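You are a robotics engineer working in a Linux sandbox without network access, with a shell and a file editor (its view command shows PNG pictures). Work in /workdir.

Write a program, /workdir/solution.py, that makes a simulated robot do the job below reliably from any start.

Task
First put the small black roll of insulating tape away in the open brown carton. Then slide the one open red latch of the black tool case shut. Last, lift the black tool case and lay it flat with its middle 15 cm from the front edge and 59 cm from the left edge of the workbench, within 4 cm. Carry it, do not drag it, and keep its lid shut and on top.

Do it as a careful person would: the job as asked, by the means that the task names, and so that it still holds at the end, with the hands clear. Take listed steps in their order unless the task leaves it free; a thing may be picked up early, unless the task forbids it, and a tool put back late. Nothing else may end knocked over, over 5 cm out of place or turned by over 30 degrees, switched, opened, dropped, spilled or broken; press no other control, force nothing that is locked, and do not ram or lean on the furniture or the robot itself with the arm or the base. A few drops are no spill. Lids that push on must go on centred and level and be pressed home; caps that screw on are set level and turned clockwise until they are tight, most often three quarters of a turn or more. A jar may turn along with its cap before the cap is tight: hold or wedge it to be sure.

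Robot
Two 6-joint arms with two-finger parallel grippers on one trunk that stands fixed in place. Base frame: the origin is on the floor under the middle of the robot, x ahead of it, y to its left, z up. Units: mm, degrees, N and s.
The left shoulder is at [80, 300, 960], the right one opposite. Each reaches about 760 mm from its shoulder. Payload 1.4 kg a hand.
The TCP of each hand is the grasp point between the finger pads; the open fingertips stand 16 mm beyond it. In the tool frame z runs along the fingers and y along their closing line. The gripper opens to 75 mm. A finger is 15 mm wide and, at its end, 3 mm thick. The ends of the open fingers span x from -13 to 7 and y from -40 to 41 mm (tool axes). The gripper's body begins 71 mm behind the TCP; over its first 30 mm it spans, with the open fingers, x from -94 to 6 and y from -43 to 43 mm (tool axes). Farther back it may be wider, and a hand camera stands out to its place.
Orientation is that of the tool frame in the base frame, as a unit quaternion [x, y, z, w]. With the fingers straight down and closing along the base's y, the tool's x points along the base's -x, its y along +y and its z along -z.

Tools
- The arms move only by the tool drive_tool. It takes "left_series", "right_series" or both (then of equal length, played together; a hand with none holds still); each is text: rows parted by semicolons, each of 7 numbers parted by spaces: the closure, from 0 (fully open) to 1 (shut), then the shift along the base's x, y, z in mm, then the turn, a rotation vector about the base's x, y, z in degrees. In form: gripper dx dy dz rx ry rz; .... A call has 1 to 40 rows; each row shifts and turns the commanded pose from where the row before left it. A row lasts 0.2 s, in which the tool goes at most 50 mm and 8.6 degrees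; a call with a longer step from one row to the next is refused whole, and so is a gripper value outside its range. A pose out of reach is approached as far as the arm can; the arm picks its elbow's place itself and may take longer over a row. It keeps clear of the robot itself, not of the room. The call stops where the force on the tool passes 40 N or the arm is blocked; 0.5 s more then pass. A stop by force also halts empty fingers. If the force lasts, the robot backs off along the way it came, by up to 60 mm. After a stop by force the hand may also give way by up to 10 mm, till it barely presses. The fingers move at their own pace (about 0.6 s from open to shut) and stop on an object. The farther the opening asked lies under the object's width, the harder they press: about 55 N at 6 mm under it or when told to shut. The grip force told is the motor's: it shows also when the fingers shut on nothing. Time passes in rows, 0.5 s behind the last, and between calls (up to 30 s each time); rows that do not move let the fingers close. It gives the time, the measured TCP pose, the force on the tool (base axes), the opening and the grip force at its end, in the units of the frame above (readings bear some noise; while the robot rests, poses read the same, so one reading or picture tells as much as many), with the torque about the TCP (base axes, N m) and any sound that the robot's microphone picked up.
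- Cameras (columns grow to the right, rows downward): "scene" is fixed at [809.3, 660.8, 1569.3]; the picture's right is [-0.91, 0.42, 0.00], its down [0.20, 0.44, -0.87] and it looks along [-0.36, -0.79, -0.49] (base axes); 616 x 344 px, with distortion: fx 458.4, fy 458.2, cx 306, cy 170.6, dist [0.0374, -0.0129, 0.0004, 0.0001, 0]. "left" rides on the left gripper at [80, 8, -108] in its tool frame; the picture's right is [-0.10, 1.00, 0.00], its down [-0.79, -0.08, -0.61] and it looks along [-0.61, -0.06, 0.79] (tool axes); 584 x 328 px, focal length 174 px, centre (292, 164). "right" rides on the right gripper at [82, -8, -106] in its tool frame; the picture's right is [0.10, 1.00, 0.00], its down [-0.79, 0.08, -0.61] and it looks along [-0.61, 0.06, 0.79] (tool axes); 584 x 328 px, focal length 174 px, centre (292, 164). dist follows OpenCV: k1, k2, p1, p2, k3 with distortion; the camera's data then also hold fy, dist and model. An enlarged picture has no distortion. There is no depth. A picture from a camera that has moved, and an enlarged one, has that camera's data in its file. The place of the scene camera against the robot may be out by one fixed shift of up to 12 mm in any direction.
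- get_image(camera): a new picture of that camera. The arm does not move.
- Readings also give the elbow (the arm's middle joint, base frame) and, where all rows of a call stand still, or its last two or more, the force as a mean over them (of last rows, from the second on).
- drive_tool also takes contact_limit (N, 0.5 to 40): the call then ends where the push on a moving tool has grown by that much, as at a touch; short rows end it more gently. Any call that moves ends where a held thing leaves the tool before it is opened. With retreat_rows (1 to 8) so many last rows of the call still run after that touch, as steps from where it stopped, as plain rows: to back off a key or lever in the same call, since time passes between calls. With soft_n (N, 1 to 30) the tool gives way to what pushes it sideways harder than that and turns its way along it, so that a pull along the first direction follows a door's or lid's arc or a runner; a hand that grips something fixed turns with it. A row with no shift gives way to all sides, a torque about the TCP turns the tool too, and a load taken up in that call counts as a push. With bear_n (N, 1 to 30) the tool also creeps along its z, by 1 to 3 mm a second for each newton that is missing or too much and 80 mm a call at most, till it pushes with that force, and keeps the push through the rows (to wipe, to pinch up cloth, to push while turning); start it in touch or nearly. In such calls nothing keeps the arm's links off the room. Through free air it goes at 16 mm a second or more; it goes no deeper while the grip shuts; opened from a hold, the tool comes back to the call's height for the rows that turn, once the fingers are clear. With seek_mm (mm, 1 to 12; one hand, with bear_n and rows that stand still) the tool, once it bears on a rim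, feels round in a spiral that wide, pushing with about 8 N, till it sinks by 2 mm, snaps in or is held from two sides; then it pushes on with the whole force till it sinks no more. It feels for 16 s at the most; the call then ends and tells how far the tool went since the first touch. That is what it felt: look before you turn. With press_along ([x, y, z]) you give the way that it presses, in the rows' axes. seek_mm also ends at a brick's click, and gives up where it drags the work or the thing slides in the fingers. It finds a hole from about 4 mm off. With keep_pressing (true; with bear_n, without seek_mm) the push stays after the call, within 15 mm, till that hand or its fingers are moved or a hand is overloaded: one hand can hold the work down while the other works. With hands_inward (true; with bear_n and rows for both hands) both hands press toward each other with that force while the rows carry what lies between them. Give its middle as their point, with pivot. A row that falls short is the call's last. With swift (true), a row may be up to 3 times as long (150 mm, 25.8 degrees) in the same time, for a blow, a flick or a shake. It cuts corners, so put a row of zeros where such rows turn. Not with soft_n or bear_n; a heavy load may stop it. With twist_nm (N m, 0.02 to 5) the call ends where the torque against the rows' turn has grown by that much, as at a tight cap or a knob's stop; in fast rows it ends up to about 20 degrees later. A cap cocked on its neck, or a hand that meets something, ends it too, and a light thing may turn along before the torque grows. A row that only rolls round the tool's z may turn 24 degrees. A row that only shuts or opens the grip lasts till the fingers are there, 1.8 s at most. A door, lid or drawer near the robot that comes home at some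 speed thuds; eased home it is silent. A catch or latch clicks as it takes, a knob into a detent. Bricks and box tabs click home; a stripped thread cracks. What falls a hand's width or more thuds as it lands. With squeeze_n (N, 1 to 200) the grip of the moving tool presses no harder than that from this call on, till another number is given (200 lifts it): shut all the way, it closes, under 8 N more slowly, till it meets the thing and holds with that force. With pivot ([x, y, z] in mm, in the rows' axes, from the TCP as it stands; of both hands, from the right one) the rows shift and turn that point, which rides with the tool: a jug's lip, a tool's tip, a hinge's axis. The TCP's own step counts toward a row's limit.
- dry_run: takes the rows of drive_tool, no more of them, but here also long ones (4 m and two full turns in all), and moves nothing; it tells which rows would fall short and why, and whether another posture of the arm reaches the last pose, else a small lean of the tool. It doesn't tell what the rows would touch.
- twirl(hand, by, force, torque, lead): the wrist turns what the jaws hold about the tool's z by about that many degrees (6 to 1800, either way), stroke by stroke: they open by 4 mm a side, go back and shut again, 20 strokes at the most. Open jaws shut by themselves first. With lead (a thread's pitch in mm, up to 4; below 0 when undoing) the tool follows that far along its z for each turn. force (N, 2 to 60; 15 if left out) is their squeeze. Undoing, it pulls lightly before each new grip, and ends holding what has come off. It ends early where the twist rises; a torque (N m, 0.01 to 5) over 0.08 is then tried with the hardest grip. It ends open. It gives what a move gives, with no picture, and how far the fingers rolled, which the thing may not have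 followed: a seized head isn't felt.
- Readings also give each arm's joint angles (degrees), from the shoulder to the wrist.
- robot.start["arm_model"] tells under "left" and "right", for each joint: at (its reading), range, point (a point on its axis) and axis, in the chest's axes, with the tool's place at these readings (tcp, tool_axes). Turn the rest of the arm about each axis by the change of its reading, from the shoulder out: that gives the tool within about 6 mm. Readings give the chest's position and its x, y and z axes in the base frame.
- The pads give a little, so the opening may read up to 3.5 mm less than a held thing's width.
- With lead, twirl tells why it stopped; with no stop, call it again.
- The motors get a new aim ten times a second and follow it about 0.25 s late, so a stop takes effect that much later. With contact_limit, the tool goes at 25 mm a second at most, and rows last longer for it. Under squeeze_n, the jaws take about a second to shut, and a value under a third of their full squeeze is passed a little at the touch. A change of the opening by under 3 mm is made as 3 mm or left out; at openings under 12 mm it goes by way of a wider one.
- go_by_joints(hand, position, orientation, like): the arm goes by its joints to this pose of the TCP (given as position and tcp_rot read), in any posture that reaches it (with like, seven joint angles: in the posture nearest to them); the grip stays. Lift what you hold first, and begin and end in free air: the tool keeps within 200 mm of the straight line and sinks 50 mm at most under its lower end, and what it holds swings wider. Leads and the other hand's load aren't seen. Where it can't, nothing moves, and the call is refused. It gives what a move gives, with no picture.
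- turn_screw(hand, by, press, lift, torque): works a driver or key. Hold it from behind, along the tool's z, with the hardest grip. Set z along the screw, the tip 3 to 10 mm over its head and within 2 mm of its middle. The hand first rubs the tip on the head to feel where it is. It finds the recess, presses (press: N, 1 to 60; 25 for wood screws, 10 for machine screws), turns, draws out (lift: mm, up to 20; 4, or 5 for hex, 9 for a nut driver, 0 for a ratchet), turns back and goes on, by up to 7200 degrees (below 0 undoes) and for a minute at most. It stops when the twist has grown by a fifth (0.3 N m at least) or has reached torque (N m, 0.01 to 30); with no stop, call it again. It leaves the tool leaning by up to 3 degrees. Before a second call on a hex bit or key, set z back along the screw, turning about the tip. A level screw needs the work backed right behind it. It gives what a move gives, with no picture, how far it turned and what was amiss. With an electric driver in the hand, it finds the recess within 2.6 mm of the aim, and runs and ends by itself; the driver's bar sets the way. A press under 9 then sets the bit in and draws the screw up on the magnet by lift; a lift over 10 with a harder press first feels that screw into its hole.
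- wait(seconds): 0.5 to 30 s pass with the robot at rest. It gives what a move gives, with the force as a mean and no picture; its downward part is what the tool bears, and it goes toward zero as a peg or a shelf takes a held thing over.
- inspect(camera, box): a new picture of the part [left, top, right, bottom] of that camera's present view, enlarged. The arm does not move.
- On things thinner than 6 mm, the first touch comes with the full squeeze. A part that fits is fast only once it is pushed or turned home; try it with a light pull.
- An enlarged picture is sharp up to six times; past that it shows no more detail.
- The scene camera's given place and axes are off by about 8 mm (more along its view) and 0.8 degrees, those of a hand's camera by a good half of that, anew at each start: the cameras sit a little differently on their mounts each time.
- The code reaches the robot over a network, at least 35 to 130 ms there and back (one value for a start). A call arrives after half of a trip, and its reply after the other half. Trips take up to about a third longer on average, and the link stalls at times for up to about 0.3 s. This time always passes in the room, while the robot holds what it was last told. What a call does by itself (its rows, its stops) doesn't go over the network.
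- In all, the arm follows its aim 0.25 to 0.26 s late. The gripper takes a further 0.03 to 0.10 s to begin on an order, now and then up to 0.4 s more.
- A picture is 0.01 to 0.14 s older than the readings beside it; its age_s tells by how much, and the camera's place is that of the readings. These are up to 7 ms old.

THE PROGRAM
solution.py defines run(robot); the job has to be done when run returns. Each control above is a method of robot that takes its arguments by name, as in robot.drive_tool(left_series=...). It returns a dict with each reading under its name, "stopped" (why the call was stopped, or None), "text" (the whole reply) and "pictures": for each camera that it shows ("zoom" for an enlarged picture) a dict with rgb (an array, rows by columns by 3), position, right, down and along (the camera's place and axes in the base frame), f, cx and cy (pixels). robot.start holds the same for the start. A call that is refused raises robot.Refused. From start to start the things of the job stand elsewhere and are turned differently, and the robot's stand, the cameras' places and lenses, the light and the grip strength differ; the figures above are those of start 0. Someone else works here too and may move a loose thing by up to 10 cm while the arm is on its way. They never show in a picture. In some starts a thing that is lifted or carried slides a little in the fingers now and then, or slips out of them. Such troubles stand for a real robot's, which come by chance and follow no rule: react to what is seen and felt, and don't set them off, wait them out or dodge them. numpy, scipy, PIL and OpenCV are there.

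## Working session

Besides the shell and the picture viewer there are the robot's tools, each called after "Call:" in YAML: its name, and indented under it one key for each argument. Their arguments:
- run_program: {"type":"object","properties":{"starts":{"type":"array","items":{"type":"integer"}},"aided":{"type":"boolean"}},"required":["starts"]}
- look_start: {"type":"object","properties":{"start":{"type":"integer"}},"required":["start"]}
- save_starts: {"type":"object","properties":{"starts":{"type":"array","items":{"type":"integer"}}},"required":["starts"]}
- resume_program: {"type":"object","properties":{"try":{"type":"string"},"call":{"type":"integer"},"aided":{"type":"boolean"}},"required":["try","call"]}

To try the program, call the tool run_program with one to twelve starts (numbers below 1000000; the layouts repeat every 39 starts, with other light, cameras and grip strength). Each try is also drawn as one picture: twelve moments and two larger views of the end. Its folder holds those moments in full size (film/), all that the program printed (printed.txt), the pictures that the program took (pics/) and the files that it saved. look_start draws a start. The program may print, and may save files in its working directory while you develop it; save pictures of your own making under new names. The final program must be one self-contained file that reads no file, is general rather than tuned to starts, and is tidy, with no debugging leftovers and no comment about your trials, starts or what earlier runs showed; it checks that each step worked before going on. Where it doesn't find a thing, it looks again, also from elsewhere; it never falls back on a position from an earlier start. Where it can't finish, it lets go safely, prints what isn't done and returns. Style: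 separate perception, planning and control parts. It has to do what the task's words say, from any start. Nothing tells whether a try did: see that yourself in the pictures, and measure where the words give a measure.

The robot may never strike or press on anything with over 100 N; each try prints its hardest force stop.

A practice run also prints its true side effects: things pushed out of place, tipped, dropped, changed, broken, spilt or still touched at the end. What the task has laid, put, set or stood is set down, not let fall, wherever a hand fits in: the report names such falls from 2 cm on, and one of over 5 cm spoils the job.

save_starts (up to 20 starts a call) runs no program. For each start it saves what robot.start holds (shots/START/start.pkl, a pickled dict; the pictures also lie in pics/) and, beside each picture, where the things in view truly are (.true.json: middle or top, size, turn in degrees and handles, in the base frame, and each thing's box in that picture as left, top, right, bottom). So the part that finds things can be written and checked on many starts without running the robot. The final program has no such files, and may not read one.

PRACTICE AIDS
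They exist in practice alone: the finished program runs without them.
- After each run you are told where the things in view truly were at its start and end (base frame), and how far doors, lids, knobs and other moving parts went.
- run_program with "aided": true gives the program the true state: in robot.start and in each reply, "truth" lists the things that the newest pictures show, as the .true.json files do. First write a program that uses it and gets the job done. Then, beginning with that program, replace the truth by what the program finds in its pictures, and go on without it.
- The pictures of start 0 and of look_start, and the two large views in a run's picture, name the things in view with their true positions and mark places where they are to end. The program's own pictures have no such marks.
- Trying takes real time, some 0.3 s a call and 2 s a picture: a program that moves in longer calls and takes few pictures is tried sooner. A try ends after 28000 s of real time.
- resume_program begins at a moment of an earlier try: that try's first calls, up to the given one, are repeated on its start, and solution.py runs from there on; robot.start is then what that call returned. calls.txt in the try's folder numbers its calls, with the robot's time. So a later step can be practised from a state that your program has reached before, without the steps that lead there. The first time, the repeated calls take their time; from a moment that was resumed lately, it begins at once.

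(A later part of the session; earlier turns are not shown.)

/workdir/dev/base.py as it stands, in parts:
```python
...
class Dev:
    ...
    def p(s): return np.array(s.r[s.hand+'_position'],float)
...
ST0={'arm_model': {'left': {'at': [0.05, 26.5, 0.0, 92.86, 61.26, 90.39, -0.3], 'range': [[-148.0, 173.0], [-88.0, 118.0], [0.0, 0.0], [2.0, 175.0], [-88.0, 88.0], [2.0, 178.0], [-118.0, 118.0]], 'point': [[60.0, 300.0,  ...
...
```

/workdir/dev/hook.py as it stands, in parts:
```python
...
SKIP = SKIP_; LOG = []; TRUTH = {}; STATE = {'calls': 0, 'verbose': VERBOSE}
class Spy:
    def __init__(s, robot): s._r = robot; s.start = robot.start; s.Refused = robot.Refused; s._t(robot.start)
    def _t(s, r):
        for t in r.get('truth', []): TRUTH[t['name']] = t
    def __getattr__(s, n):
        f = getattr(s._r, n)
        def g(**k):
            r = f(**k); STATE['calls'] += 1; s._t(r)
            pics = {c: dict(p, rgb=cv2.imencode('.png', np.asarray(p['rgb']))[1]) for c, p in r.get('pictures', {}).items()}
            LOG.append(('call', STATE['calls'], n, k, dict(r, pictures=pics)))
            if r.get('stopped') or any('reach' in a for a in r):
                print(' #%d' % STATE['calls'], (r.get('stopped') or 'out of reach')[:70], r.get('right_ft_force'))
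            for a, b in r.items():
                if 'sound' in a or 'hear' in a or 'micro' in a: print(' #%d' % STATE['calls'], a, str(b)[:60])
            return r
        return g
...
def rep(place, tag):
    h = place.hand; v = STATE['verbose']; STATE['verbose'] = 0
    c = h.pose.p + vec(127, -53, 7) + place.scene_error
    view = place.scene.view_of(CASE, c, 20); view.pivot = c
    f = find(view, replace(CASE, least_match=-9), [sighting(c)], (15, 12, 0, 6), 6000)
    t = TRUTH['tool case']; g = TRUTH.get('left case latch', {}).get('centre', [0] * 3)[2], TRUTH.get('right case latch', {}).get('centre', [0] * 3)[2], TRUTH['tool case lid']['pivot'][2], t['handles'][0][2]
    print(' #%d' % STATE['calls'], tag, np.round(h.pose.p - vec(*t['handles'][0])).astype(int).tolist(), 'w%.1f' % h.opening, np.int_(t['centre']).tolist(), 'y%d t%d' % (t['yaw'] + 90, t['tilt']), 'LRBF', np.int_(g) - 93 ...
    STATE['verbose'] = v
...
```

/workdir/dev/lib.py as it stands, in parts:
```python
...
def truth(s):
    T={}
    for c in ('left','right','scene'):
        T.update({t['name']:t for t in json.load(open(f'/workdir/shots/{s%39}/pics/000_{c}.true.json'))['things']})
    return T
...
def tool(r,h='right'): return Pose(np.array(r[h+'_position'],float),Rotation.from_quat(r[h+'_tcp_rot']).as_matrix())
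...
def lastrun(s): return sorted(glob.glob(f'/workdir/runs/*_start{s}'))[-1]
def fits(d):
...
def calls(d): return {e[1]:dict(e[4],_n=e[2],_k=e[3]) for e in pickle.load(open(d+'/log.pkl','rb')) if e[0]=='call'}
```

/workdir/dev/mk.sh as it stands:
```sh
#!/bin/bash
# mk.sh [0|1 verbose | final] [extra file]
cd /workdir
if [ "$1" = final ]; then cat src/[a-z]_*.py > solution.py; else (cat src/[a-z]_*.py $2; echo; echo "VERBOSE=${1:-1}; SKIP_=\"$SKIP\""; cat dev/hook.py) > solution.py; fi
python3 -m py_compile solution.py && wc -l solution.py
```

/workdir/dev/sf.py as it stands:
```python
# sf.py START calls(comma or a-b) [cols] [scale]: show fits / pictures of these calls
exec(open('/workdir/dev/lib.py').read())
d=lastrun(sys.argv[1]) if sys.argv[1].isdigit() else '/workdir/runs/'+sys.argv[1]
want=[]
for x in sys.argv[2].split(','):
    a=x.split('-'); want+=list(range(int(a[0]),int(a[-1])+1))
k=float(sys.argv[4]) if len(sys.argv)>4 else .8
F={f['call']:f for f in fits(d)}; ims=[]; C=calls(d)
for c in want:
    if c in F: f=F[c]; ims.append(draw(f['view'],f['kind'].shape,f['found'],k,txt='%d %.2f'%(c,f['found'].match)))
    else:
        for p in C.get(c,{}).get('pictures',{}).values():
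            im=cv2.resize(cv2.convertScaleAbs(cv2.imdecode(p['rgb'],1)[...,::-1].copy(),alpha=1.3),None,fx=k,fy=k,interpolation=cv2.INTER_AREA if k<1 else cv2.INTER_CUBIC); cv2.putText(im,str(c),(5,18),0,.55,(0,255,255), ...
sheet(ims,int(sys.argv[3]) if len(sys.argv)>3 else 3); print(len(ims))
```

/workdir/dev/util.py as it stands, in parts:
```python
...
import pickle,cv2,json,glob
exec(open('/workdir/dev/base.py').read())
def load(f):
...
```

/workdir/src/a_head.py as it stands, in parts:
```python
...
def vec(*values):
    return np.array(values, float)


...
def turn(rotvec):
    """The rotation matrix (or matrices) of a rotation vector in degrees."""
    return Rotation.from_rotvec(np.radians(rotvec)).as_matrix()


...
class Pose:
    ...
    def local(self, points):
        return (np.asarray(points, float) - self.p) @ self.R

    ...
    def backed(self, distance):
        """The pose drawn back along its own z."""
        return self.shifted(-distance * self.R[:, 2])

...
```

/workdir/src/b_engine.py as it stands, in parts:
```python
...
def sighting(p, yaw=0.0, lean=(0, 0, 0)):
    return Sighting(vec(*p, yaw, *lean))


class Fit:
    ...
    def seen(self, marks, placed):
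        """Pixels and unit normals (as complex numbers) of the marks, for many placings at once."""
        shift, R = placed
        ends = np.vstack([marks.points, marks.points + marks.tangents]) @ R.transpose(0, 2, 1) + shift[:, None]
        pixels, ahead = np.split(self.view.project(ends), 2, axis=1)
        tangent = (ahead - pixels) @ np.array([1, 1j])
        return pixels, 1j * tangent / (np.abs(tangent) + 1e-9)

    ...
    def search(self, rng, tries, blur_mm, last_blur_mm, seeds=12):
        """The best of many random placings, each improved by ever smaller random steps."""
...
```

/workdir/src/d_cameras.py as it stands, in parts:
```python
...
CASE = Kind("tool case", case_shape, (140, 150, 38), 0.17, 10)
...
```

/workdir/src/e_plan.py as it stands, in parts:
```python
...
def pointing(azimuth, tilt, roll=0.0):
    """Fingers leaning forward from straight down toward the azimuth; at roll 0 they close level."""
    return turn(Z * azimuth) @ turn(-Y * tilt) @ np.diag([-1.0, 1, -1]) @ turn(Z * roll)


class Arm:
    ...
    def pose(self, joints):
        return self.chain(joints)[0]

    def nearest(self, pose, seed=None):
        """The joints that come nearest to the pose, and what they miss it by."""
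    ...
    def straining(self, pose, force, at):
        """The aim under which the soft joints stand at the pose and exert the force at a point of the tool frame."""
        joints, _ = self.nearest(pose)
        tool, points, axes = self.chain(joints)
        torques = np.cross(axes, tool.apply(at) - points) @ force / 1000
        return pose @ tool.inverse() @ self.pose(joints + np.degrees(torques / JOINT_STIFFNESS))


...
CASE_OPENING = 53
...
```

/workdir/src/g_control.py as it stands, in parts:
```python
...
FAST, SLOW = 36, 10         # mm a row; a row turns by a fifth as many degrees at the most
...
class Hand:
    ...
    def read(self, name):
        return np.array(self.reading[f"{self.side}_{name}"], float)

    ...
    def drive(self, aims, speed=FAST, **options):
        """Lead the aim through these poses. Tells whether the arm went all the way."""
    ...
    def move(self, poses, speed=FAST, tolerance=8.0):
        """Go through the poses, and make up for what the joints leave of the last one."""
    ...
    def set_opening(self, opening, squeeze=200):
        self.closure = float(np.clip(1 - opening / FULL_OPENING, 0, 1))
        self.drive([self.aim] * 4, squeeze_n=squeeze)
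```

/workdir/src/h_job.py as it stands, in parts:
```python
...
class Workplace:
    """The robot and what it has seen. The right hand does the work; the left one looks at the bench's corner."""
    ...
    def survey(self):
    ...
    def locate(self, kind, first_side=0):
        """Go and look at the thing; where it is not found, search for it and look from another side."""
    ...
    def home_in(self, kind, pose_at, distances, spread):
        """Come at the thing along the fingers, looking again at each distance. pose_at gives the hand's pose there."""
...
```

```bash
cd /workdir; python3 dev/sf.py 023_start39 91,95,100 2 1.3; ls runs/014_start39/pics runs/013_start39/pics; python3 - <<'E'
import cv2,glob
fs=sorted(glob.glob('/workdir/runs/014_start39/pics/*.png'))
import numpy as np
ims=[cv2.convertScaleAbs(cv2.imread(f),alpha=1.5) for f in fs]
print([i.shape for i in ims])
E
```

```text
3
runs/013_start39/pics:
000_left.json
000_left.png
000_right.json
000_right.png
000_scene.json
000_scene.png
006_right.json
006_right.png
008_zoom.json
008_zoom.png
009_right.json
009_right.png
011_zoom.json
011_zoom.png
012_right.json
012_right.png
015_zoom.json
015_zoom.png
016_right.json
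016_right.png
018_zoom.json
018_zoom.png
020_zoom.json
020_zoom.png
023_zoom.json
023_zoom.png
026_zoom.json
026_zoom.png
027_right.json
027_right.png

runs/014_start39/pics:
016_scene.json
016_scene.png
018_zoom.json
018_zoom.png
020_zoom.json
020_zoom.png
023_zoom.json
023_zoom.png
024_right.json
024_right.png
027_zoom.json
027_zoom.png
029_zoom.json
029_zoom.png
031_zoom.json
031_zoom.png
033_zoom.json
033_zoom.png
035_zoom.json
035_zoom.png
038_zoom.json
038_zoom.png
[(344, 616, 3), (346, 616, 3), (346, 616, 3), (346, 616, 3), (328, 584, 3), (346, 616, 3), (346, 616, 3), (346, 616, 3), (346, 616, 3), (346, 616, 3), (346, 616, 3)]
```

View /workdir/pics/a.png

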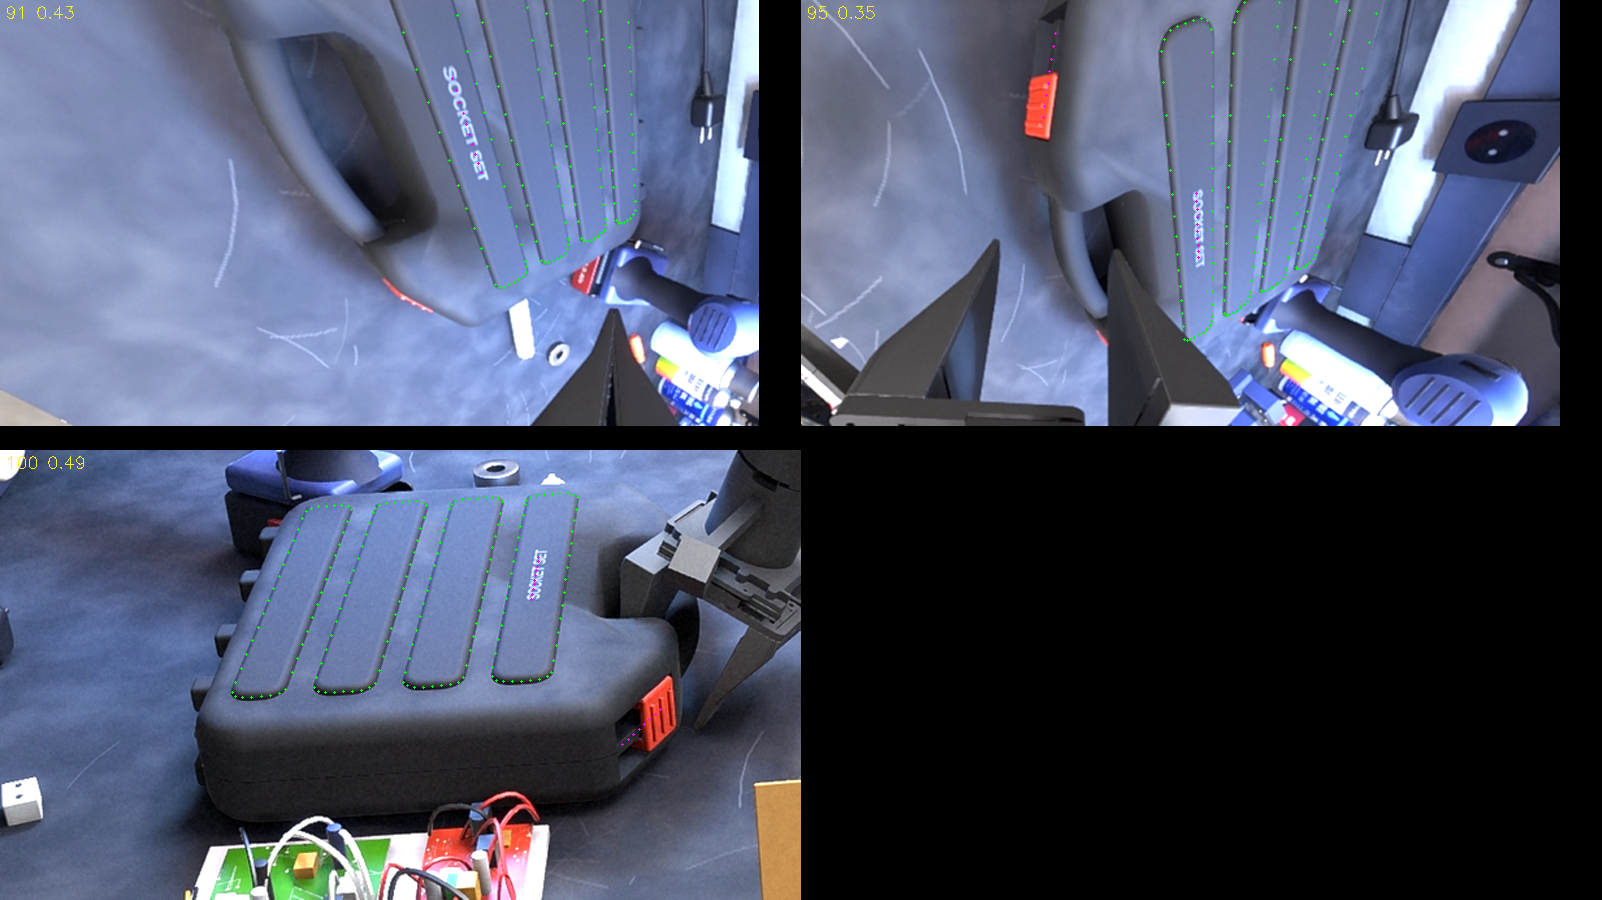

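```bash
cd /workdir; python3 - <<'E'
import re
s=open('dev/hook.py').read()
st=re.search(r'^ST0=.*$',open('dev/base.py').read(),re.M).group(0)
s=s.replace("class Spy:", st+"\nclass Spy:")
s=s.replace("def __init__(s, robot): s._r = robot; s.start = robot.start; s.Refused = robot.Refused; s._t(robot.start)",
"""def __init__(s, robot):
        s._r = robot; s.start = robot.start; s.Refused = robot.Refused; s._t(robot.start)
        if 'arm_model' not in s.start:
            pics = {c: s.get_image(camera=c)['pictures'][c] for c in ('left', 'right', 'scene')}
            s.start = {**ST0, **s.wait(seconds=0.5), 'pictures': pics}""")
s=s.replace("'seen m%.2f' % f.match, np.round(f.lean).astype(int).tolist())","'seen m%.2f' % f.match, np.round(f.lean).astype(int).tolist(), 'lag', np.round((h.arm.nearest(h.aim, h.joints)[0] - h.joints)[3:5], 1).tolist())")
open('dev/hook.py','w').write(s)
E
cat > dev/x3.py <<'E'
def trial(place, tilt, roll, at, dx, height=55, side=0, W=9.3):
    hand = place.hand
    print('TRIAL', tilt, roll, at, side)
    grip = Pose(vec(*at), pointing(0, tilt, roll))
    case = place.locate(CASE, 1)
    hand.set_opening(CASE_OPENING)
    place.home_in(CASE, lambda seen: seen.pose @ grip, (95, 45), (10, 7, 2, 2))
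    start = hand.pose
    hand.set_opening(0)
    rep(place, 'shut')
    middle = start.local(place.seen[CASE].p)
    def at_(x, z, load=1.0, roll=side):
        return hand.arm.straining(Pose(start.p + vec(x, 0, z), turn(X * -roll) @ start.R), load * W * Z, middle)
    for tag, aims, speed in (('up', [at_(0, 0, 1, 0), at_(0, height)], 25), ('on', [at_(dx * k / 4, height) for k in (1, 2, 3, 4)], 18), ('down', [at_(dx, 0, 1, 0), at_(dx, 0, 0, 0)], 15)):
        ok = hand.drive(aims, speed)
        rep(place, tag)
        if not ok: break
    hand.set_opening(CASE_OPENING - 4)
    if not ok: hand.aim = hand.pose
    place.seen[CASE] = sighting(hand.pose.p - at + Z * 0, case.yaw); place.seen[CASE].values[2] = case.p[2]
    place.move([hand.pose.backed(70)], 2 * SLOW)

def run(robot):
    place = Workplace(robot)
    place.survey()
    trial(place, 25, 113, (-127, 53, -7), -70)
    trial(place, 18, 113, (-127, 53, -7), -60)
    trial(place, 12, 113, (-127, 53, -7), 60)
    trial(place, 18, 113, (-127, 53, -14), 60)
E
dev/mk.sh 0 dev/x3.py; sed -n 84,92p runs/023_start39/calls.txt
```

```text
1452 solution.py
84 149.6 s drive_tool
85 157.2 s drive_tool
86 158.2 s drive_tool
87 158.2 s inspect
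88 159.4 s inspect
89 159.8 s inspect
90 164.5 s drive_tool
91 164.6 s inspect
92 167.4 s drive_tool
```

Call:
resume_program:
  try: "runs/023_start39"
  call: 90
  aided: true

```text
start 39: the program crashed; ended at 165 s after 0 calls; force stops 0; side effects: none; picture: runs/025_start39/film.png
truly, at the start (base frame, mm): insulating tape roll middle [670.0, -420.0, 984.0], turned -90.0 degrees; small carton middle [441.0, 16.0, 934.0], turned -178.0 degrees; left case latch middle [561.0, -258.0, 938.0], slid to 26.0 (shut 0.0, open 26.0); tool case middle [663.0, -385.0, 919.0], turned -90.0 degrees; workbench top top [680.0, -660.0, 900.0], turned -90.0 degrees; cable scrap middle [622.0, 471.0, 904.0], turned -50.0 degrees; side carton flap middle [394.0, 15.0, 986.0], turned to 0.0 degrees (shut -130.0, open 80.0); back carton flap middle [443.0, -48.0, 1001.0], turned to -0.0 degrees (shut -100.0, open 104.0); right case latch middle [548.0, -489.0, 938.0], slid to 0.0 (shut 0.0, open 26.0); cable scrap middle [683.0, 490.0, 904.0], turned -90.0 degrees; tool case lid middle [665.0, -385.0, 962.0], turned to -0.0 degrees (shut 0.0, open 175.0); wired control panel middle [696.0, -83.0, 922.0], turned -90.0 degrees; flux pen middle [641.0, -601.0, 910.0], turned 138.0 degrees
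truly, at the end (base frame, mm): insulating tape roll middle [445.0, 35.0, 932.0], turned -83.0 degrees; small carton middle [441.0, 16.0, 934.0], turned -178.0 degrees; left case latch middle [549.0, -282.0, 938.0], slid to -0.0 (shut 0.0, open 26.0); tool case middle [664.0, -386.0, 919.0], turned -90.0 degrees; workbench top top [680.0, -660.0, 900.0], turned -90.0 degrees; tool case lid middle [665.0, -386.0, 962.0], turned to -0.0 degrees (shut 0.0, open 175.0); side carton flap middle [394.0, 15.0, 986.0], turned to 0.0 degrees (shut -130.0, open 80.0); lamp upper arm middle [830.0, -391.0, 1316.0], turned to -0.0 degrees (shut -30.0, open 50.0); cordless drill middle [800.0, -597.0, 1040.0], turned -123.0 degrees; flux pen middle [641.0, -601.0, 910.0], turned 138.0 degrees; drill trigger middle [808.0, -610.0, 1055.0], slid to -0.0 (shut 0.0, open 8.0); flux pen cap middle [636.0, -633.0, 910.0], turned 99.0 degrees; magnifier lamp head middle [706.0, -632.0, 1403.0], turned to -0.0 degrees (shut -40.0, open 40.0); cable scrap middle [622.0, 471.0, 904.0], turned -50.0 degrees; back carton flap middle [443.0, -48.0, 1001.0], turned to -0.0 degrees (shut -100.0, open 104.0); hand scriber middle [939.0, -464.0, 1195.0], turned 68.0 degrees
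truly, parts that move: left case latch slides from 0 (shut) to 26 (open) mm: 26 at the start, -0 to 26 on the way, -0 at the end; side carton flap turns from -130 (shut) to 80 (open) degrees: 0 at the start, 0 to 0 on the way, 0 at the end; back carton flap turns from -100 (shut) to 104 (open) degrees: -0 at the start, -0 to -0 on the way, -0 at the end; right case latch slides from 0 (shut) to 26 (open) mm: 0 at the start, 0 to 0 on the way, 0 at the end; tool case lid turns from 0 (shut) to 175 (open) degrees: -0 at the start, -0 to -0 on the way, -0 at the end; lamp upper arm turns from -30 (shut) to 50 (open) degrees: -0 at the start, -0 to -0 on the way, -0 at the end; drill trigger slides from 0 (shut) to 8 (open) mm: -0 at the start, -0 to -0 on the way, -0 at the end; lamp lower arm turns from -3 (shut) to 45 (open) degrees: -0 at the start, -0 to -0 on the way, -0 at the end
Traceback (most recent call last):
  File "solution.py", line 1450, in run
    _run(Spy(robot))
    ~~~~^^^^^^^^^^^^
  File "solution.py", line 1384, in run
    place = Workplace(robot)
  File "solution.py", line 1065, in __init__
    self.eye, self.left_eye = HandCamera(robot, self.hand), HandCamera(robot, self.left)
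                              ~~~~~~~~~~^^^^^^^^^^^^^^^^^^
  File "solution.py", line 597, in __init__
    super().__init__(robot, hand.side)
    ~~~~~~~~~~~~~~~~^^^^^^^^^^^^^^^^^^
  File "solution.py", line 571, in __init__
    self.lens = View(robot.start["pictures"][name])
                     ~~~~~~~~~~~~~~~~~~~~~~~^^^^^^
KeyError: 'right'
```

```bash
cd /workdir; python3 - <<'E'
s=open('dev/hook.py').read()
s=s.replace("if 'arm_model' not in s.start:","if len(s.start.get('pictures', {})) < 3:\n            s.drive_tool(right_series='0 0 0 0 0 0 0')")
s=s.replace("s.start = {**ST0, **s.wait","s.start = {**ST0, **s.start, **s.wait")
open('dev/hook.py','w').write(s)
E
dev/mk.sh 0 dev/x3.py
```

```text
1453 solution.py
```

Call:
resume_program:
  try: "runs/023_start39"
  call: 90
  aided: true

```text
start 39: the program ran to its end; ended at 346 s after 117 calls; force stops 0; side effects: socket tipped; socket was pushed out of place; socket was pushed out of place; picture: runs/026_start39/film.png
truly, at the start (base frame, mm): insulating tape roll middle [670.0, -420.0, 984.0], turned -90.0 degrees; small carton middle [441.0, 16.0, 934.0], turned -178.0 degrees; left case latch middle [561.0, -258.0, 938.0], slid to 26.0 (shut 0.0, open 26.0); tool case middle [663.0, -385.0, 919.0], turned -90.0 degrees; workbench top top [680.0, -660.0, 900.0], turned -90.0 degrees; cable scrap middle [622.0, 471.0, 904.0], turned -50.0 degrees; side carton flap middle [394.0, 15.0, 986.0], turned to 0.0 degrees (shut -130.0, open 80.0); back carton flap middle [443.0, -48.0, 1001.0], turned to -0.0 degrees (shut -100.0, open 104.0); right case latch middle [548.0, -489.0, 938.0], slid to 0.0 (shut 0.0, open 26.0); cable scrap middle [683.0, 490.0, 904.0], turned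 -90.0 degrees; tool case lid middle [665.0, -385.0, 962.0], turned to -0.0 degrees (shut 0.0, open 175.0); wired control panel middle [696.0, -83.0, 922.0], turned -90.0 degrees; flux pen middle [641.0, -601.0, 910.0], turned 138.0 degrees
truly, at the end (base frame, mm): insulating tape roll middle [445.0, 35.0, 932.0], turned -83.0 degrees; small carton middle [441.0, 16.0, 934.0], turned -178.0 degrees; left case latch middle [415.0, -258.0, 938.0], slid to 0.0 (shut 0.0, open 26.0); tool case middle [484.0, -396.0, 919.0], turned -111.0 degrees; workbench top top [680.0, -660.0, 900.0], turned -90.0 degrees; tool case lid middle [486.0, -397.0, 962.0], turned to -0.0 degrees (shut 0.0, open 175.0); side carton flap middle [394.0, 15.0, 986.0], turned to 0.0 degrees (shut -130.0, open 80.0); back carton flap middle [443.0, -48.0, 1001.0], turned to -0.0 degrees (shut -100.0, open 104.0); cable scrap middle [622.0, 471.0, 904.0], turned -50.0 degrees; wired control panel middle [696.0, -83.0, 922.0], turned -90.0 degrees; flux pen middle [633.0, -623.0, 910.0], turned 142.0 degrees; lamp upper arm middle [830.0, -391.0, 1316.0], turned to -0.0 degrees (shut -30.0, open 50.0); lamp lower arm middle [830.0, -117.0, 1137.0], turned to -0.0 degrees (shut -3.0, open 45.0)
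truly, parts that move: left case latch slides from 0 (shut) to 26 (open) mm: 26 at the start, -0 to 26 on the way, 0 at the end; side carton flap turns from -130 (shut) to 80 (open) degrees: 0 at the start, 0 to 0 on the way, 0 at the end; back carton flap turns from -100 (shut) to 104 (open) degrees: -0 at the start, -0 to -0 on the way, -0 at the end; right case latch slides from 0 (shut) to 26 (open) mm: 0 at the start, 0 to 0 on the way, 0 at the end; tool case lid turns from 0 (shut) to 175 (open) degrees: -0 at the start, -0 to -0 on the way, -0 at the end; lamp upper arm turns from -30 (shut) to 50 (open) degrees: -0 at the start, -0 to -0 on the way, -0 at the end; drill trigger slides from 0 (shut) to 8 (open) mm: -0 at the start, -0 to -0 on the way, -0 at the end; magnifier lamp head turns from -40 (shut) to 40 (open) degrees: -0 at the start, -0 to -0 on the way, -0 at the end
] y-11 t15 LRBF [46  0 90 30] seen m0.34 [9, -15, -8] lag [-11.0, 0.1]
 #34 on [23, 43, 5] w22.3 [572, -401, 987] y-12 t15 LRBF [55  0 99 38] seen m0.33 [7, -14, -11] lag [-12.4, -0.3]
 #36 down [20, 42, -3] w22.1 [570, -390, 943] y-10 t14 LRBF [-1  0 56 -7] seen m0.46 [-1, -13, -10] lag [-3.0, -0.7]
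TRIAL 18 113 (-127, 53, -7) 0
 #55 shut [28, 39, -9] w21.8 [554, -399, 928] y-21 t8 LRBF [-6  0 26 -8] seen m0.36 [4, -10, -17] lag [-1.2, 0.0]
 #57 up [31, 38, -5] w21.6 [556, -401, 983] y-22 t9 LRBF [49  0 85 44] seen m0.33 [4, -12, -17] lag [-8.6, 1.7]
 #59 on [31, 38, -5] w21.6 [497, -402, 991] y-23 t10 LRBF [58  0 95 51] seen m0.10 [16, -15, -8] lag [-9.5, 1.4]
 #61 down [28, 38, -8] w21.6 [482, -395, 926] y-21 t7 LRBF [-6  0 23 -8] seen m0.33 [5, -10, -16] lag [-4.1, 0.0]
TRIAL 12 113 (-127, 53, -7) 0
 #68 out of reach [-2.5, 0.5, -2.3]
 #69 out of reach [0.4, -0.3, -0.2]
 #70 out of reach [2.0, -0.4, 2.1]
 #71 out of reach [0.1, 0.9, 0.1]
 #73 out of reach [0.0, 1.2, 0.5]
 #74 out of reach [1.9, -0.4, 1.7]
 #75 out of reach [0.5, 0.6, 1.1]
 #76 out of reach [0.1, -0.4, 1.5]
 #78 out of reach [0.3, -0.3, 2.1]
 #79 out of reach [-1.4, 1.5, 0.8]
 #80 out of reach [0.2, -0.2, 1.3]
 #81 out of reach [-0.4, 1.3, 1.6]
 #83 shut [3, 40, 56] w0.0 [484, -396, 919] y-21 t0 LRBF [0 0 0 0] seen m0.41 [-1, 1, -21] lag [0.5, 0.3]
 #85 up [40, 32, 155] w0.0 [484, -396, 919] y-21 t0 LRBF [0 0 0 0] seen m0.11 [6, 7, 8] lag [0.7, 0.7]
 #86 out of reach [-4.0, 0.2, -2.9]
 #87 on [75, 27, 160] w0.0 [484, -396, 919] y-21 t0 LRBF [0 0 0 0] seen m0.14 [6, 8, 4] lag [-0.1, -0.0]
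TRIAL 18 113 (-127, 53, -14) 0
 #94 out of reach [-0.1, -0.5, 0.2]
 #95 out of reach [2.4, 0.2, 1.3]
 #96 out of reach [3.8, -0.6, 4.0]
 #97 out of reach [0.0, 0.3, 0.6]
 #99 out of reach [1.4, 1.0, 1.1]
 #100 out of reach [1.5, 0.5, 1.6]
 #101 out of reach [-0.8, 1.5, 2.0]
 #102 out of reach [0.6, 0.4, 2.6]
 #104 out of reach [-1.8, 2.2, 0.1]
 #105 out of reach [0.8, 1.4, 1.8]
 #106 out of reach [0.3, -0.1, 2.9]
 #107 out of reach [2.8, 1.3, 1.9]
 #109 shut [0, 46, 48] w0.0 [484, -396, 919] y-21 t0 LRBF [0 0 0 0] seen m0.42 [-1, 1, -21] lag [0.0, 0.2]
 #111 up [39, 36, 155] w0.0 [484, -396, 919] y-21 t0 LRBF [0 0 0 0] seen m0.16 [10, 9, -2] lag [0.2, 0.6]
 #113 on [96, 31, 158] w0.0 [484, -396, 919] y-21 t0 LRBF [0 0 0 0] seen m0.15 [3, 10, -2] lag [-0.1, 1.0]
 #114 out of reach [-3.5, 0.2, -3.2]
 #115 down [96, 30, 159] w0.0 [484, -396, 919] y-21 t0 LRBF [0 0 0 0] seen m0.14 [4, 8, 5] lag [-0.0, 0.0]
```

```bash
cd /workdir; head -8 runs/026_start39/printed.txt; python3 dev/sf.py 026_start39 30,32,34,36,55,57,59,61 3 0.9
```

```text
TRIAL 25 113 (-127, 53, -7) 0
 #30 shut [16, 44, -8] w26.4 [656, -379, 929] y-6 t8 LRBF [-6  0 30 -8] seen m0.48 [-2, -7, -6] lag [0.3, 0.3]
 #32 up [22, 42, 4] w22.3 [645, -396, 979] y-11 t15 LRBF [46  0 90 30] seen m0.34 [9, -15, -8] lag [-11.0, 0.1]
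 #34 on [23, 43, 5] w22.3 [572, -401, 987] y-12 t15 LRBF [55  0 99 38] seen m0.33 [7, -14, -11] lag [-12.4, -0.3]
 #36 down [20, 42, -3] w22.1 [570, -390, 943] y-10 t14 LRBF [-1  0 56 -7] seen m0.46 [-1, -13, -10] lag [-3.0, -0.7]
TRIAL 18 113 (-127, 53, -7) 0
 #55 shut [28, 39, -9] w21.8 [554, -399, 928] y-21 t8 LRBF [-6  0 26 -8] seen m0.36 [4, -10, -17] lag [-1.2, 0.0]
 #57 up [31, 38, -5] w21.6 [556, -401, 983] y-22 t9 LRBF [49  0 85 44] seen m0.33 [4, -12, -17] lag [-8.6, 1.7]
8
```

View /workdir/pics/a.png

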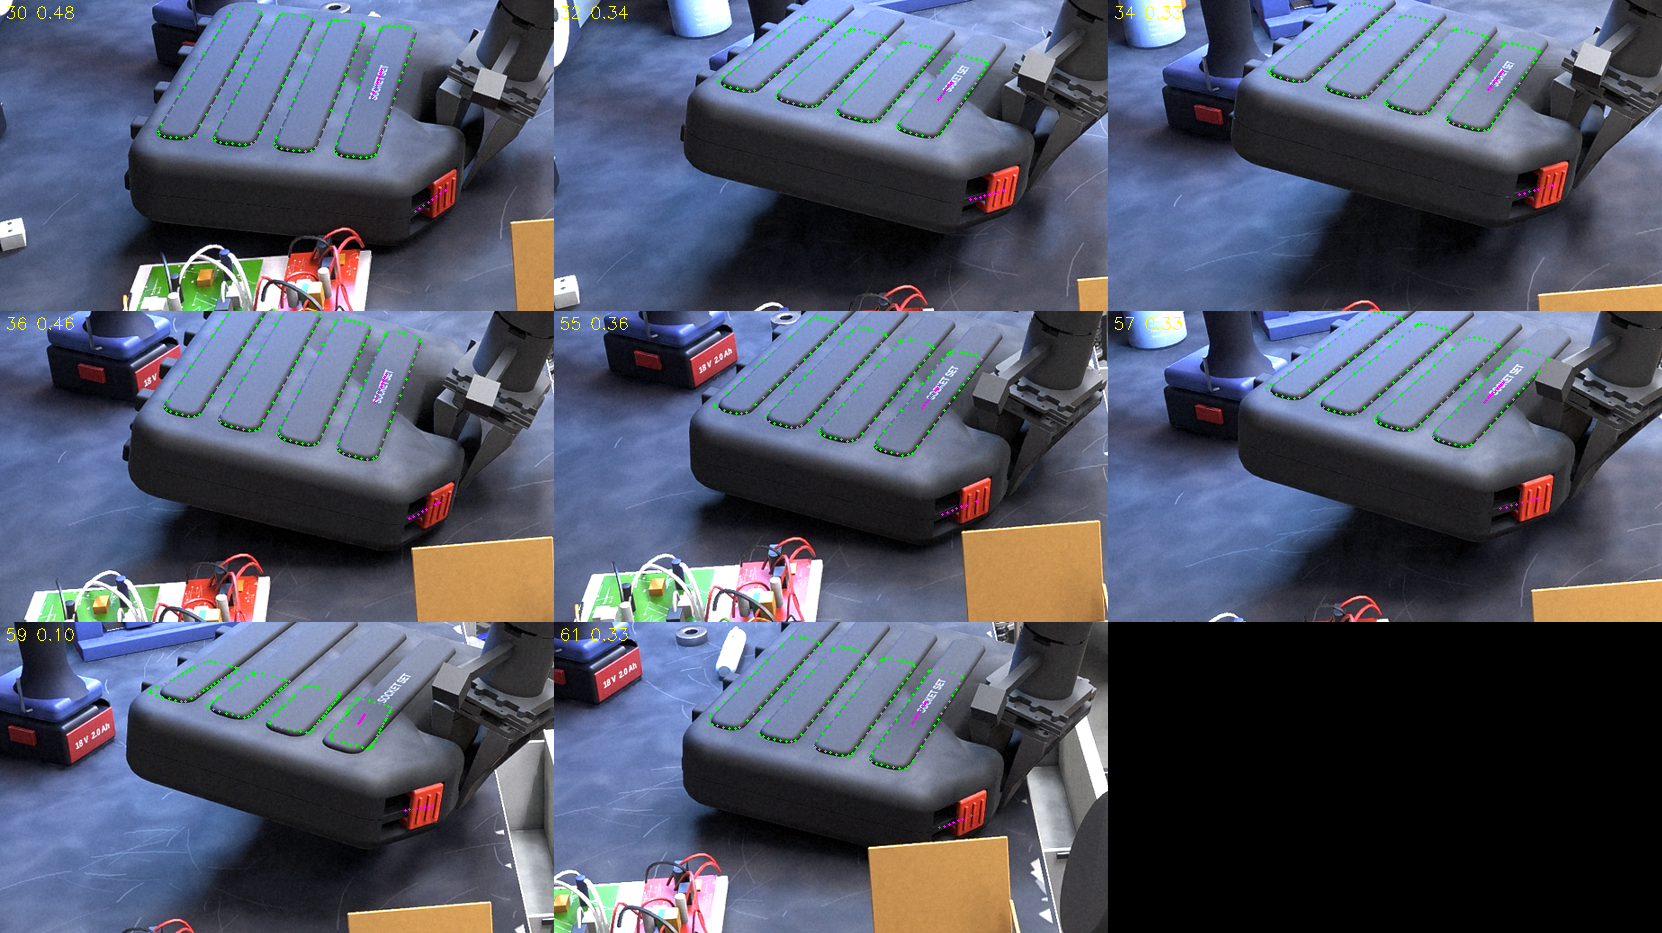

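```bash
cd /workdir; cat > dev/t28.py <<'E'
import sys; sys.path.insert(0,'/workdir/dev')
from lib import *
A=Arm(start(0),'right')
import collections
print(collections.Counter((truth(s)['tool case']['centre'][0],truth(s)['tool case']['centre'][1]) for s in range(39)))
A.low[2]=3
for cx,cy in ((713,-335),(713,-435),(663,-435),(450,-340),(450,-440)):
  for at,roll in (((-128+9,0,-15),90),((-122+9,50,-15),103)):
    print(cx,cy,at)
    for tilt in (0,4,8,12,16):
        out=[]
        for h in (0,25,50):
            P=Pose(vec(cx,cy,938)+at+h*Z,pointing(0,tilt,roll))
            q,m=A.nearest(P)
            aim=A.straining(P,9.3*Z,P.local(vec(cx,cy,938+h))); qa,ma=A.nearest(aim,q)
            out.append('el %.0f J4 %.0f J6 %.0f miss %.0f'%(q[2],q[3],q[5],m))
        print('   ',tilt,' | '.join(out))
E
python3 dev/t28.py
```

```text
Counter({(663.0, -385.0): 14, (713.0, -335.0): 8, (663.0, -335.0): 6, (613.0, -385.0): 4, (613.0, -435.0): 4, (613.0, -335.0): 1, (663.0, -435.0): 1, (713.0, -385.0): 1})
713 -335 (-119, 0, -15)
    0 el 33 J4 75 J6 82 miss 80 | el 33 J4 74 J6 82 miss 89 | el 33 J4 74 J6 82 miss 97
    4 el 36 J4 74 J6 81 miss 61 | el 33 J4 75 J6 81 miss 77 | el 33 J4 74 J6 82 miss 85
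    8 el 17 J4 84 J6 81 miss 18 | el 38 J4 74 J6 81 miss 53 | el 33 J4 76 J6 81 miss 74
    12 el 31 J4 78 J6 81 miss 0 | el 11 J4 84 J6 81 miss 5 | el 33 J4 80 J6 81 miss 60
    16 el 48 J4 66 J6 81 miss 0 | el 39 J4 74 J6 81 miss 0 | el 20 J4 84 J6 81 miss 9
713 -335 (-113, 50, -15)
    0 el 42 J4 72 J6 100 miss 63 | el 38 J4 73 J6 100 miss 82 | el 34 J4 74 J6 100 miss 100
    4 el 3 J4 84 J6 100 miss 19 | el 43 J4 76 J6 100 miss 56 | el 39 J4 72 J6 100 miss 75
    8 el 17 J4 84 J6 100 miss 39 | el 22 J4 84 J6 100 miss 79 | el 7 J4 84 J6 100 miss 34
    12 el 42 J4 73 J6 100 miss 0 | el 30 J4 82 J6 100 miss 0 | el 3 J4 84 J6 100 miss 25
    16 el 54 J4 63 J6 100 miss 0 | el 47 J4 69 J6 100 miss 0 | el 37 J4 77 J6 100 miss 0
713 -435 (-119, 0, -15)
    0 el 33 J4 73 J6 72 miss 69 | el 33 J4 72 J6 72 miss 78 | el 33 J4 72 J6 72 miss 87
    4 el 33 J4 73 J6 71 miss 57 | el 33 J4 73 J6 71 miss 66 | el 33 J4 73 J6 71 miss 74
    8 el 33 J4 73 J6 71 miss 44 | el 33 J4 73 J6 71 miss 53 | el 33 J4 73 J6 71 miss 62
    12 el 39 J4 71 J6 71 miss 18 | el 34 J4 73 J6 71 miss 39 | el 33 J4 73 J6 71 miss 49
    16 el 18 J4 81 J6 71 miss 5 | el 3 J4 84 J6 71 miss 11 | el 35 J4 73 J6 71 miss 32
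713 -435 (-113, 50, -15)
    0 el 36 J4 73 J6 90 miss 69 | el 33 J4 74 J6 90 miss 86 | el 33 J4 73 J6 90 miss 94
    4 el 41 J4 71 J6 89 miss 44 | el 37 J4 72 J6 89 miss 63 | el 33 J4 74 J6 89 miss 82
    8 el 11 J4 84 J6 89 miss 19 | el 43 J4 73 J6 89 miss 38 | el 38 J4 72 J6 89 miss 57
    12 el 19 J4 84 J6 89 miss 0 | el 9 J4 84 J6 89 miss 15 | el 33 J4 77 J6 89 miss 58
    16 el 43 J4 68 J6 89 miss 0 | el 32 J4 76 J6 89 miss 0 | el 3 J4 84 J6 89 miss 10
663 -435 (-119, 0, -15)
    0 el 39 J4 75 J6 70 miss 79 | el 37 J4 75 J6 70 miss 96 | el 33 J4 76 J6 70 miss 111
    4 el 4 J4 84 J6 69 miss 40 | el 35 J4 81 J6 69 miss 89 | el 37 J4 75 J6 69 miss 92
    8 el 36 J4 81 J6 69 miss 0 | el 14 J4 84 J6 69 miss 49 | el 3 J4 84 J6 69 miss 27
    12 el 50 J4 70 J6 69 miss 0 | el 41 J4 78 J6 69 miss 0 | el 26 J4 84 J6 69 miss 21
    16 el 59 J4 62 J6 69 miss 0 | el 53 J4 68 J6 69 miss 0 | el 44 J4 75 J6 69 miss 0
663 -435 (-113, 50, -15)
    0 el 14 J4 84 J6 88 miss 56 | el 16 J4 84 J6 88 miss 31 | el 33 J4 81 J6 88 miss 126
    4 el 40 J4 83 J6 88 miss 0 | el 24 J4 84 J6 88 miss 53 | el 29 J4 84 J6 88 miss 107
    8 el 52 J4 73 J6 88 miss 0 | el 44 J4 80 J6 88 miss 0 | el 32 J4 84 J6 88 miss 26
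    12 el 62 J4 65 J6 87 miss 0 | el 56 J4 71 J6 87 miss 0 | el 47 J4 77 J6 87 miss 0
    16 el 70 J4 57 J6 87 miss 0 | el 64 J4 63 J6 87 miss 0 | el 58 J4 69 J6 87 miss 0
450 -340 (-119, 0, -15)
    0 el 114 J4 62 J6 73 miss 0 | el 109 J4 68 J6 73 miss 0 | el 104 J4 74 J6 73 miss 0
    4 el 117 J4 58 J6 72 miss 0 | el 112 J4 64 J6 72 miss 0 | el 107 J4 70 J6 72 miss 0
    8 el 121 J4 54 J6 71 miss 0 | el 116 J4 60 J6 71 miss 0 | el 111 J4 66 J6 71 miss 0
    12 el 125 J4 50 J6 71 miss 0 | el 120 J4 56 J6 71 miss 0 | el 115 J4 62 J6 71 miss 0
    16 el 128 J4 46 J6 70 miss 0 | el 123 J4 52 J6 70 miss 0 | el 118 J4 58 J6 70 miss 0
450 -340 (-113, 50, -15)
    0 el 117 J4 62 J6 96 miss 0 | el 112 J4 68 J6 96 miss 0 | el 107 J4 74 J6 96 miss 0
    4 el 121 J4 58 J6 96 miss 0 | el 116 J4 64 J6 96 miss 0 | el 111 J4 70 J6 96 miss 0
    8 el 124 J4 54 J6 95 miss 0 | el 120 J4 60 J6 95 miss 0 | el 114 J4 66 J6 95 miss 0
    12 el 128 J4 50 J6 95 miss 0 | el 123 J4 56 J6 95 miss 0 | el 118 J4 61 J6 95 miss 0
    16 el 132 J4 45 J6 95 miss 0 | el 127 J4 51 J6 95 miss 0 | el 122 J4 57 J6 95 miss 0
450 -440 (-119, 0, -15)
    0 el 103 J4 64 J6 56 miss 0 | el 98 J4 69 J6 56 miss 0 | el 93 J4 75 J6 56 miss 0
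    4 el 106 J4 60 J6 55 miss 0 | el 102 J4 66 J6 55 miss 0 | el 97 J4 71 J6 55 miss 0
    8 el 110 J4 56 J6 54 miss 0 | el 105 J4 62 J6 54 miss 0 | el 100 J4 67 J6 54 miss 0
    12 el 113 J4 52 J6 53 miss 0 | el 109 J4 58 J6 53 miss 0 | el 104 J4 63 J6 53 miss 0
    16 el 117 J4 48 J6 52 miss 0 | el 112 J4 54 J6 52 miss 0 | el 107 J4 59 J6 52 miss 0
450 -440 (-113, 50, -15)
    0 el 110 J4 63 J6 77 miss 0 | el 105 J4 68 J6 77 miss 0 | el 100 J4 74 J6 77 miss 0
    4 el 114 J4 59 J6 76 miss 0 | el 109 J4 64 J6 76 miss 0 | el 104 J4 70 J6 76 miss 0
    8 el 117 J4 54 J6 75 miss 0 | el 113 J4 60 J6 75 miss 0 | el 108 J4 66 J6 75 miss 0
    12 el 121 J4 50 J6 74 miss 0 | el 117 J4 56 J6 74 miss 0 | el 111 J4 62 J6 74 miss 0
    16 el 125 J4 46 J6 73 miss 0 | el 120 J4 52 J6 73 miss 0 | el 115 J4 58 J6 73 miss 0
```

```bash
cd /workdir; python3 - <<'E'
s=open('dev/x3.py').read()
s=s[:s.index("    trial(place, 25")]+"""    trial(place, 11, 103, (-124, 50, -7), -70, 40)
    trial(place, 11, 97, (-127, 28, -7), -60, 40)
    trial(place, 9, 90, (-129, 0, -7), 60, 40)
"""
s=s.replace("CASE_OPENING - 4","44").replace("CASE_OPENING","44")
open('dev/x3.py','w').write(s)
E
dev/mk.sh 0 dev/x3.py
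```

```text
1452 solution.py
```

Call:
resume_program:
  try: "runs/023_start39"
  call: 90
  aided: true

```text
start 39: the program crashed; ended at 212 s after 34 calls; force stops 1, the hardest at 42 N; side effects: none; picture: runs/027_start39/film.png
truly, at the start (base frame, mm): insulating tape roll middle [670.0, -420.0, 984.0], turned -90.0 degrees; small carton middle [441.0, 16.0, 934.0], turned -178.0 degrees; left case latch middle [561.0, -258.0, 938.0], slid to 26.0 (shut 0.0, open 26.0); tool case middle [663.0, -385.0, 919.0], turned -90.0 degrees; workbench top top [680.0, -660.0, 900.0], turned -90.0 degrees; cable scrap middle [622.0, 471.0, 904.0], turned -50.0 degrees; side carton flap middle [394.0, 15.0, 986.0], turned to 0.0 degrees (shut -130.0, open 80.0); back carton flap middle [443.0, -48.0, 1001.0], turned to -0.0 degrees (shut -100.0, open 104.0); right case latch middle [548.0, -489.0, 938.0], slid to 0.0 (shut 0.0, open 26.0); cable scrap middle [683.0, 490.0, 904.0], turned -90.0 degrees; tool case lid middle [665.0, -385.0, 962.0], turned to -0.0 degrees (shut 0.0, open 175.0); wired control panel middle [696.0, -83.0, 922.0], turned -90.0 degrees; flux pen middle [641.0, -601.0, 910.0], turned 138.0 degrees
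truly, at the end (base frame, mm): insulating tape roll middle [445.0, 35.0, 932.0], turned -83.0 degrees; small carton middle [441.0, 16.0, 934.0], turned -178.0 degrees; left case latch middle [549.0, -281.0, 938.0], slid to 0.0 (shut 0.0, open 26.0); tool case middle [664.0, -386.0, 919.0], turned -90.0 degrees; tool case lid middle [666.0, -386.0, 962.0], turned to -0.0 degrees (shut 0.0, open 175.0); wired control panel middle [696.0, -83.0, 922.0], turned -90.0 degrees; side carton flap middle [394.0, 15.0, 986.0], turned to 0.0 degrees (shut -130.0, open 80.0); back carton flap middle [443.0, -48.0, 1001.0], turned to -0.0 degrees (shut -100.0, open 104.0); drill battery middle [788.0, -597.0, 922.0], turned -123.0 degrees; terminal block middle [900.0, -279.0, 907.0], turned -72.0 degrees; cable scrap middle [622.0, 471.0, 904.0], turned -50.0 degrees; ball bearing middle [680.0, -686.0, 905.0], turned -90.0 degrees; cordless drill middle [800.0, -597.0, 1040.0], turned -123.0 degrees; drill trigger middle [808.0, -610.0, 1055.0], slid to -0.0 (shut 0.0, open 8.0); lamp lower arm middle [830.0, -117.0, 1137.0], turned to -0.0 degrees (shut -3.0, open 45.0); mains lead middle [961.0, -177.0, 903.0]
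truly, parts that move: left case latch slides from 0 (shut) to 26 (open) mm: 26 at the start, -0 to 26 on the way, 0 at the end; side carton flap turns from -130 (shut) to 80 (open) degrees: 0 at the start, 0 to 0 on the way, 0 at the end; back carton flap turns from -100 (shut) to 104 (open) degrees: -0 at the start, -0 to -0 on the way, -0 at the end; right case latch slides from 0 (shut) to 26 (open) mm: 0 at the start, 0 to 0 on the way, 0 at the end; tool case lid turns from 0 (shut) to 175 (open) degrees: -0 at the start, -0 to -0 on the way, -0 at the end; lamp upper arm turns from -30 (shut) to 50 (open) degrees: -0 at the start, -0 to -0 on the way, -0 at the end; drill trigger slides from 0 (shut) to 8 (open) mm: -0 at the start, -0 to -0 on the way, -0 at the end; magnifier lamp head turns from -40 (shut) to 40 (open) degrees: -0 at the start, -0 to -0 on the way, -0 at the end
TRIAL 11 103 (-124, 50, -7) 0
 #24 out of reach [2.0, -0.8, 0.5]
 #26 out of reach [5.7, -1.8, 2.1]
 #34 stopped in row 5 (right hand): the force on the tool passed its limit  [3.6, -0.4, 3.2]
Traceback (most recent call last):
  File "solution.py", line 1450, in run
    _run(Spy(robot))
    ~~~~^^^^^^^^^^^^
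  File "solution.py", line 1386, in run
    trial(place, 11, 103, (-124, 50, -7), -70, 40)
    ~~~~~^^^^^^^^^^^^^^^^^^^^^^^^^^^^^^^^^^^^^^^^^
  File "solution.py", line 1367, in trial
    place.home_in(CASE, lambda seen: seen.pose @ grip, (95, 45), (10, 7, 2, 2))
    ~~~~~~~~~~~~~^^^^^^^^^^^^^^^^^^^^^^^^^^^^^^^^^^^^^^^^^^^^^^^^^^^^^^^^^^^^^^
  File "solution.py", line 1171, in home_in
    self.move([goal(0)], SLOW, 1.5)
    ~~~~~~~~~^^^^^^^^^^^^^^^^^^^^^^
  File "solution.py", line 1157, in move
    raise Trouble(f"the arm was stopped ({self.hand.reading['stopped']})")
<run_path>.Trouble: the arm was stopped (stopped in row 5 (right hand): the force on the tool passed its limit at 42 N (the readings are from after the stop); the commanded pose is now the measured one)
```

```bash
cd /workdir; cat > dev/pc.py <<'E'
# pc.py RUN a b : print calls
exec(open('/workdir/dev/lib.py').read())
d=lastrun(sys.argv[1]) if sys.argv[1].isdigit() else '/workdir/runs/'+sys.argv[1]
C=calls(d); F={}
for f in fits(d): F.setdefault(f['call'],[]).append(f)
for i in range(int(sys.argv[2]),int(sys.argv[3])+1):
    if i not in C: continue
    c=C[i]
    if 'right_series' in c['_k']:
        rows=np.array([r.split() for r in c['_k']['right_series'].split(';')],float); T=tool(c)
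        print(i,'n%d'%len(rows),np.round(rows[:,1:].sum(0)).astype(int).tolist(),'p',np.round(T.p).astype(int).tolist(),'t%.0f'%np.degrees(np.arccos(-T.R[2,2])),'q',np.round(np.delete(c['right_joint angles'],2)).astype(int).tolist(),'F',np.round(c['right_ft_force']).astype(int).tolist(),'w',c['right_gripper_width'],(c['stopped'] or '')[8:60],'OOR' if any('out of reach' in k for k in c) else '')
    for f in F.get(i,[]): print(i,'  fit',f['kind'].name,f['found'].values,'m%.2f'%f['found'].match,f['truth'] and f['truth']['centre'])
E
python3 dev/pc.py 027_start39 18 34;  python3 dev/sf.py 027_start39 26-34 3 1.2
```

```text
18 n18 [77, -34, 38, 59, -18, -70] p [553, -408, 1175] t46 q [-19, 23, 47, 64, 84, 87] F [-5, 3, -5] w 74.9  
19 n1 [4, -3, -8, 1, 0, 0] p [557, -410, 1171] t46 q [-20, 23, 49, 62, 82, 87] F [5, 0, 6] w 74.9  
20   fit tool case [ 673.6 -385.1  929.1   -0.7    1.7    1.7   -0.2] m0.43 [664.0, -386.0, 919.0]
21 n4 [0, 0, 0, 0, 0, 0] p [558, -410, 1169] t46 q [-20, 24, 48, 62, 82, 88] F [-4, 1, -4] w 43.9  
22 n10 [-5, 73, -148, 8, 31, 2] p [554, -339, 1023] t15 q [-11, 42, 40, 83, 86, 94] F [0, -1, 2] w 43.9  
23 n1 [-22, 6, -8, 1, 6, 0] p [533, -333, 1008] t9 q [-10, 41, 43, 87, 87, 94] F [-4, 1, -2] w 43.9  
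24 n1 [0, -1, 7, 0, 0, 0] p [532, -332, 1008] t9 q [-10, 41, 43, 87, 87, 94] F [2, -1, 0] w 43.9  OOR
25 n1 [0, -1, 7, 0, 0, 0] p [530, -333, 1008] t9 q [-10, 41, 43, 88, 87, 94] F [6, -2, 3] w 43.9  
26 n1 [2, -1, 7, 0, -1, 0] p [530, -333, 1008] t9 q [-10, 41, 43, 88, 87, 94] F [6, -2, 2] w 43.9  OOR
27   fit tool case [ 668.8 -387.8  932.3   -0.8    1.8    1.5   -0.8] m0.42 [664.0, -386.0, 919.0]
28 n2 [6, -3, -39, 0, -1, 0] p [536, -336, 978] t10 q [-11, 38, 56, 76, 87, 94] F [9, -2, 6] w 43.9  
29 n1 [1, 0, -9, 0, 1, 0] p [536, -335, 977] t11 q [-11, 38, 57, 76, 87, 94] F [-8, 1, 0] w 43.9  
30 n1 [1, -1, -8, 0, 1, 0] p [536, -335, 977] t10 q [-11, 38, 56, 76, 87, 94] F [-5, 1, 4] w 43.7  
31 n1 [0, -1, -8, 0, 1, 0] p [536, -335, 977] t10 q [-11, 38, 56, 76, 87, 94] F [-4, 1, 8] w 43.7  
32   fit tool case [ 668.5 -389.1  932.4   -0.8    1.5    2.    -1. ] m0.36 [664.0, -386.0, 919.0]
33 n6 [9, -2, -51, 0, 1, 0] p [539, -335, 974] t12 q [-11, 38, 58, 74, 84, 94] F [-10, -2, 20] w 43.4  
34 n5 [6, -2, -49, -2, 2, -1] p [551, -340, 919] t9 q [-11, 43, 60, 68, 86, 94] F [4, 0, 3] w 43.9 in row 5 (right hand): the force on the tool passed  
2
```

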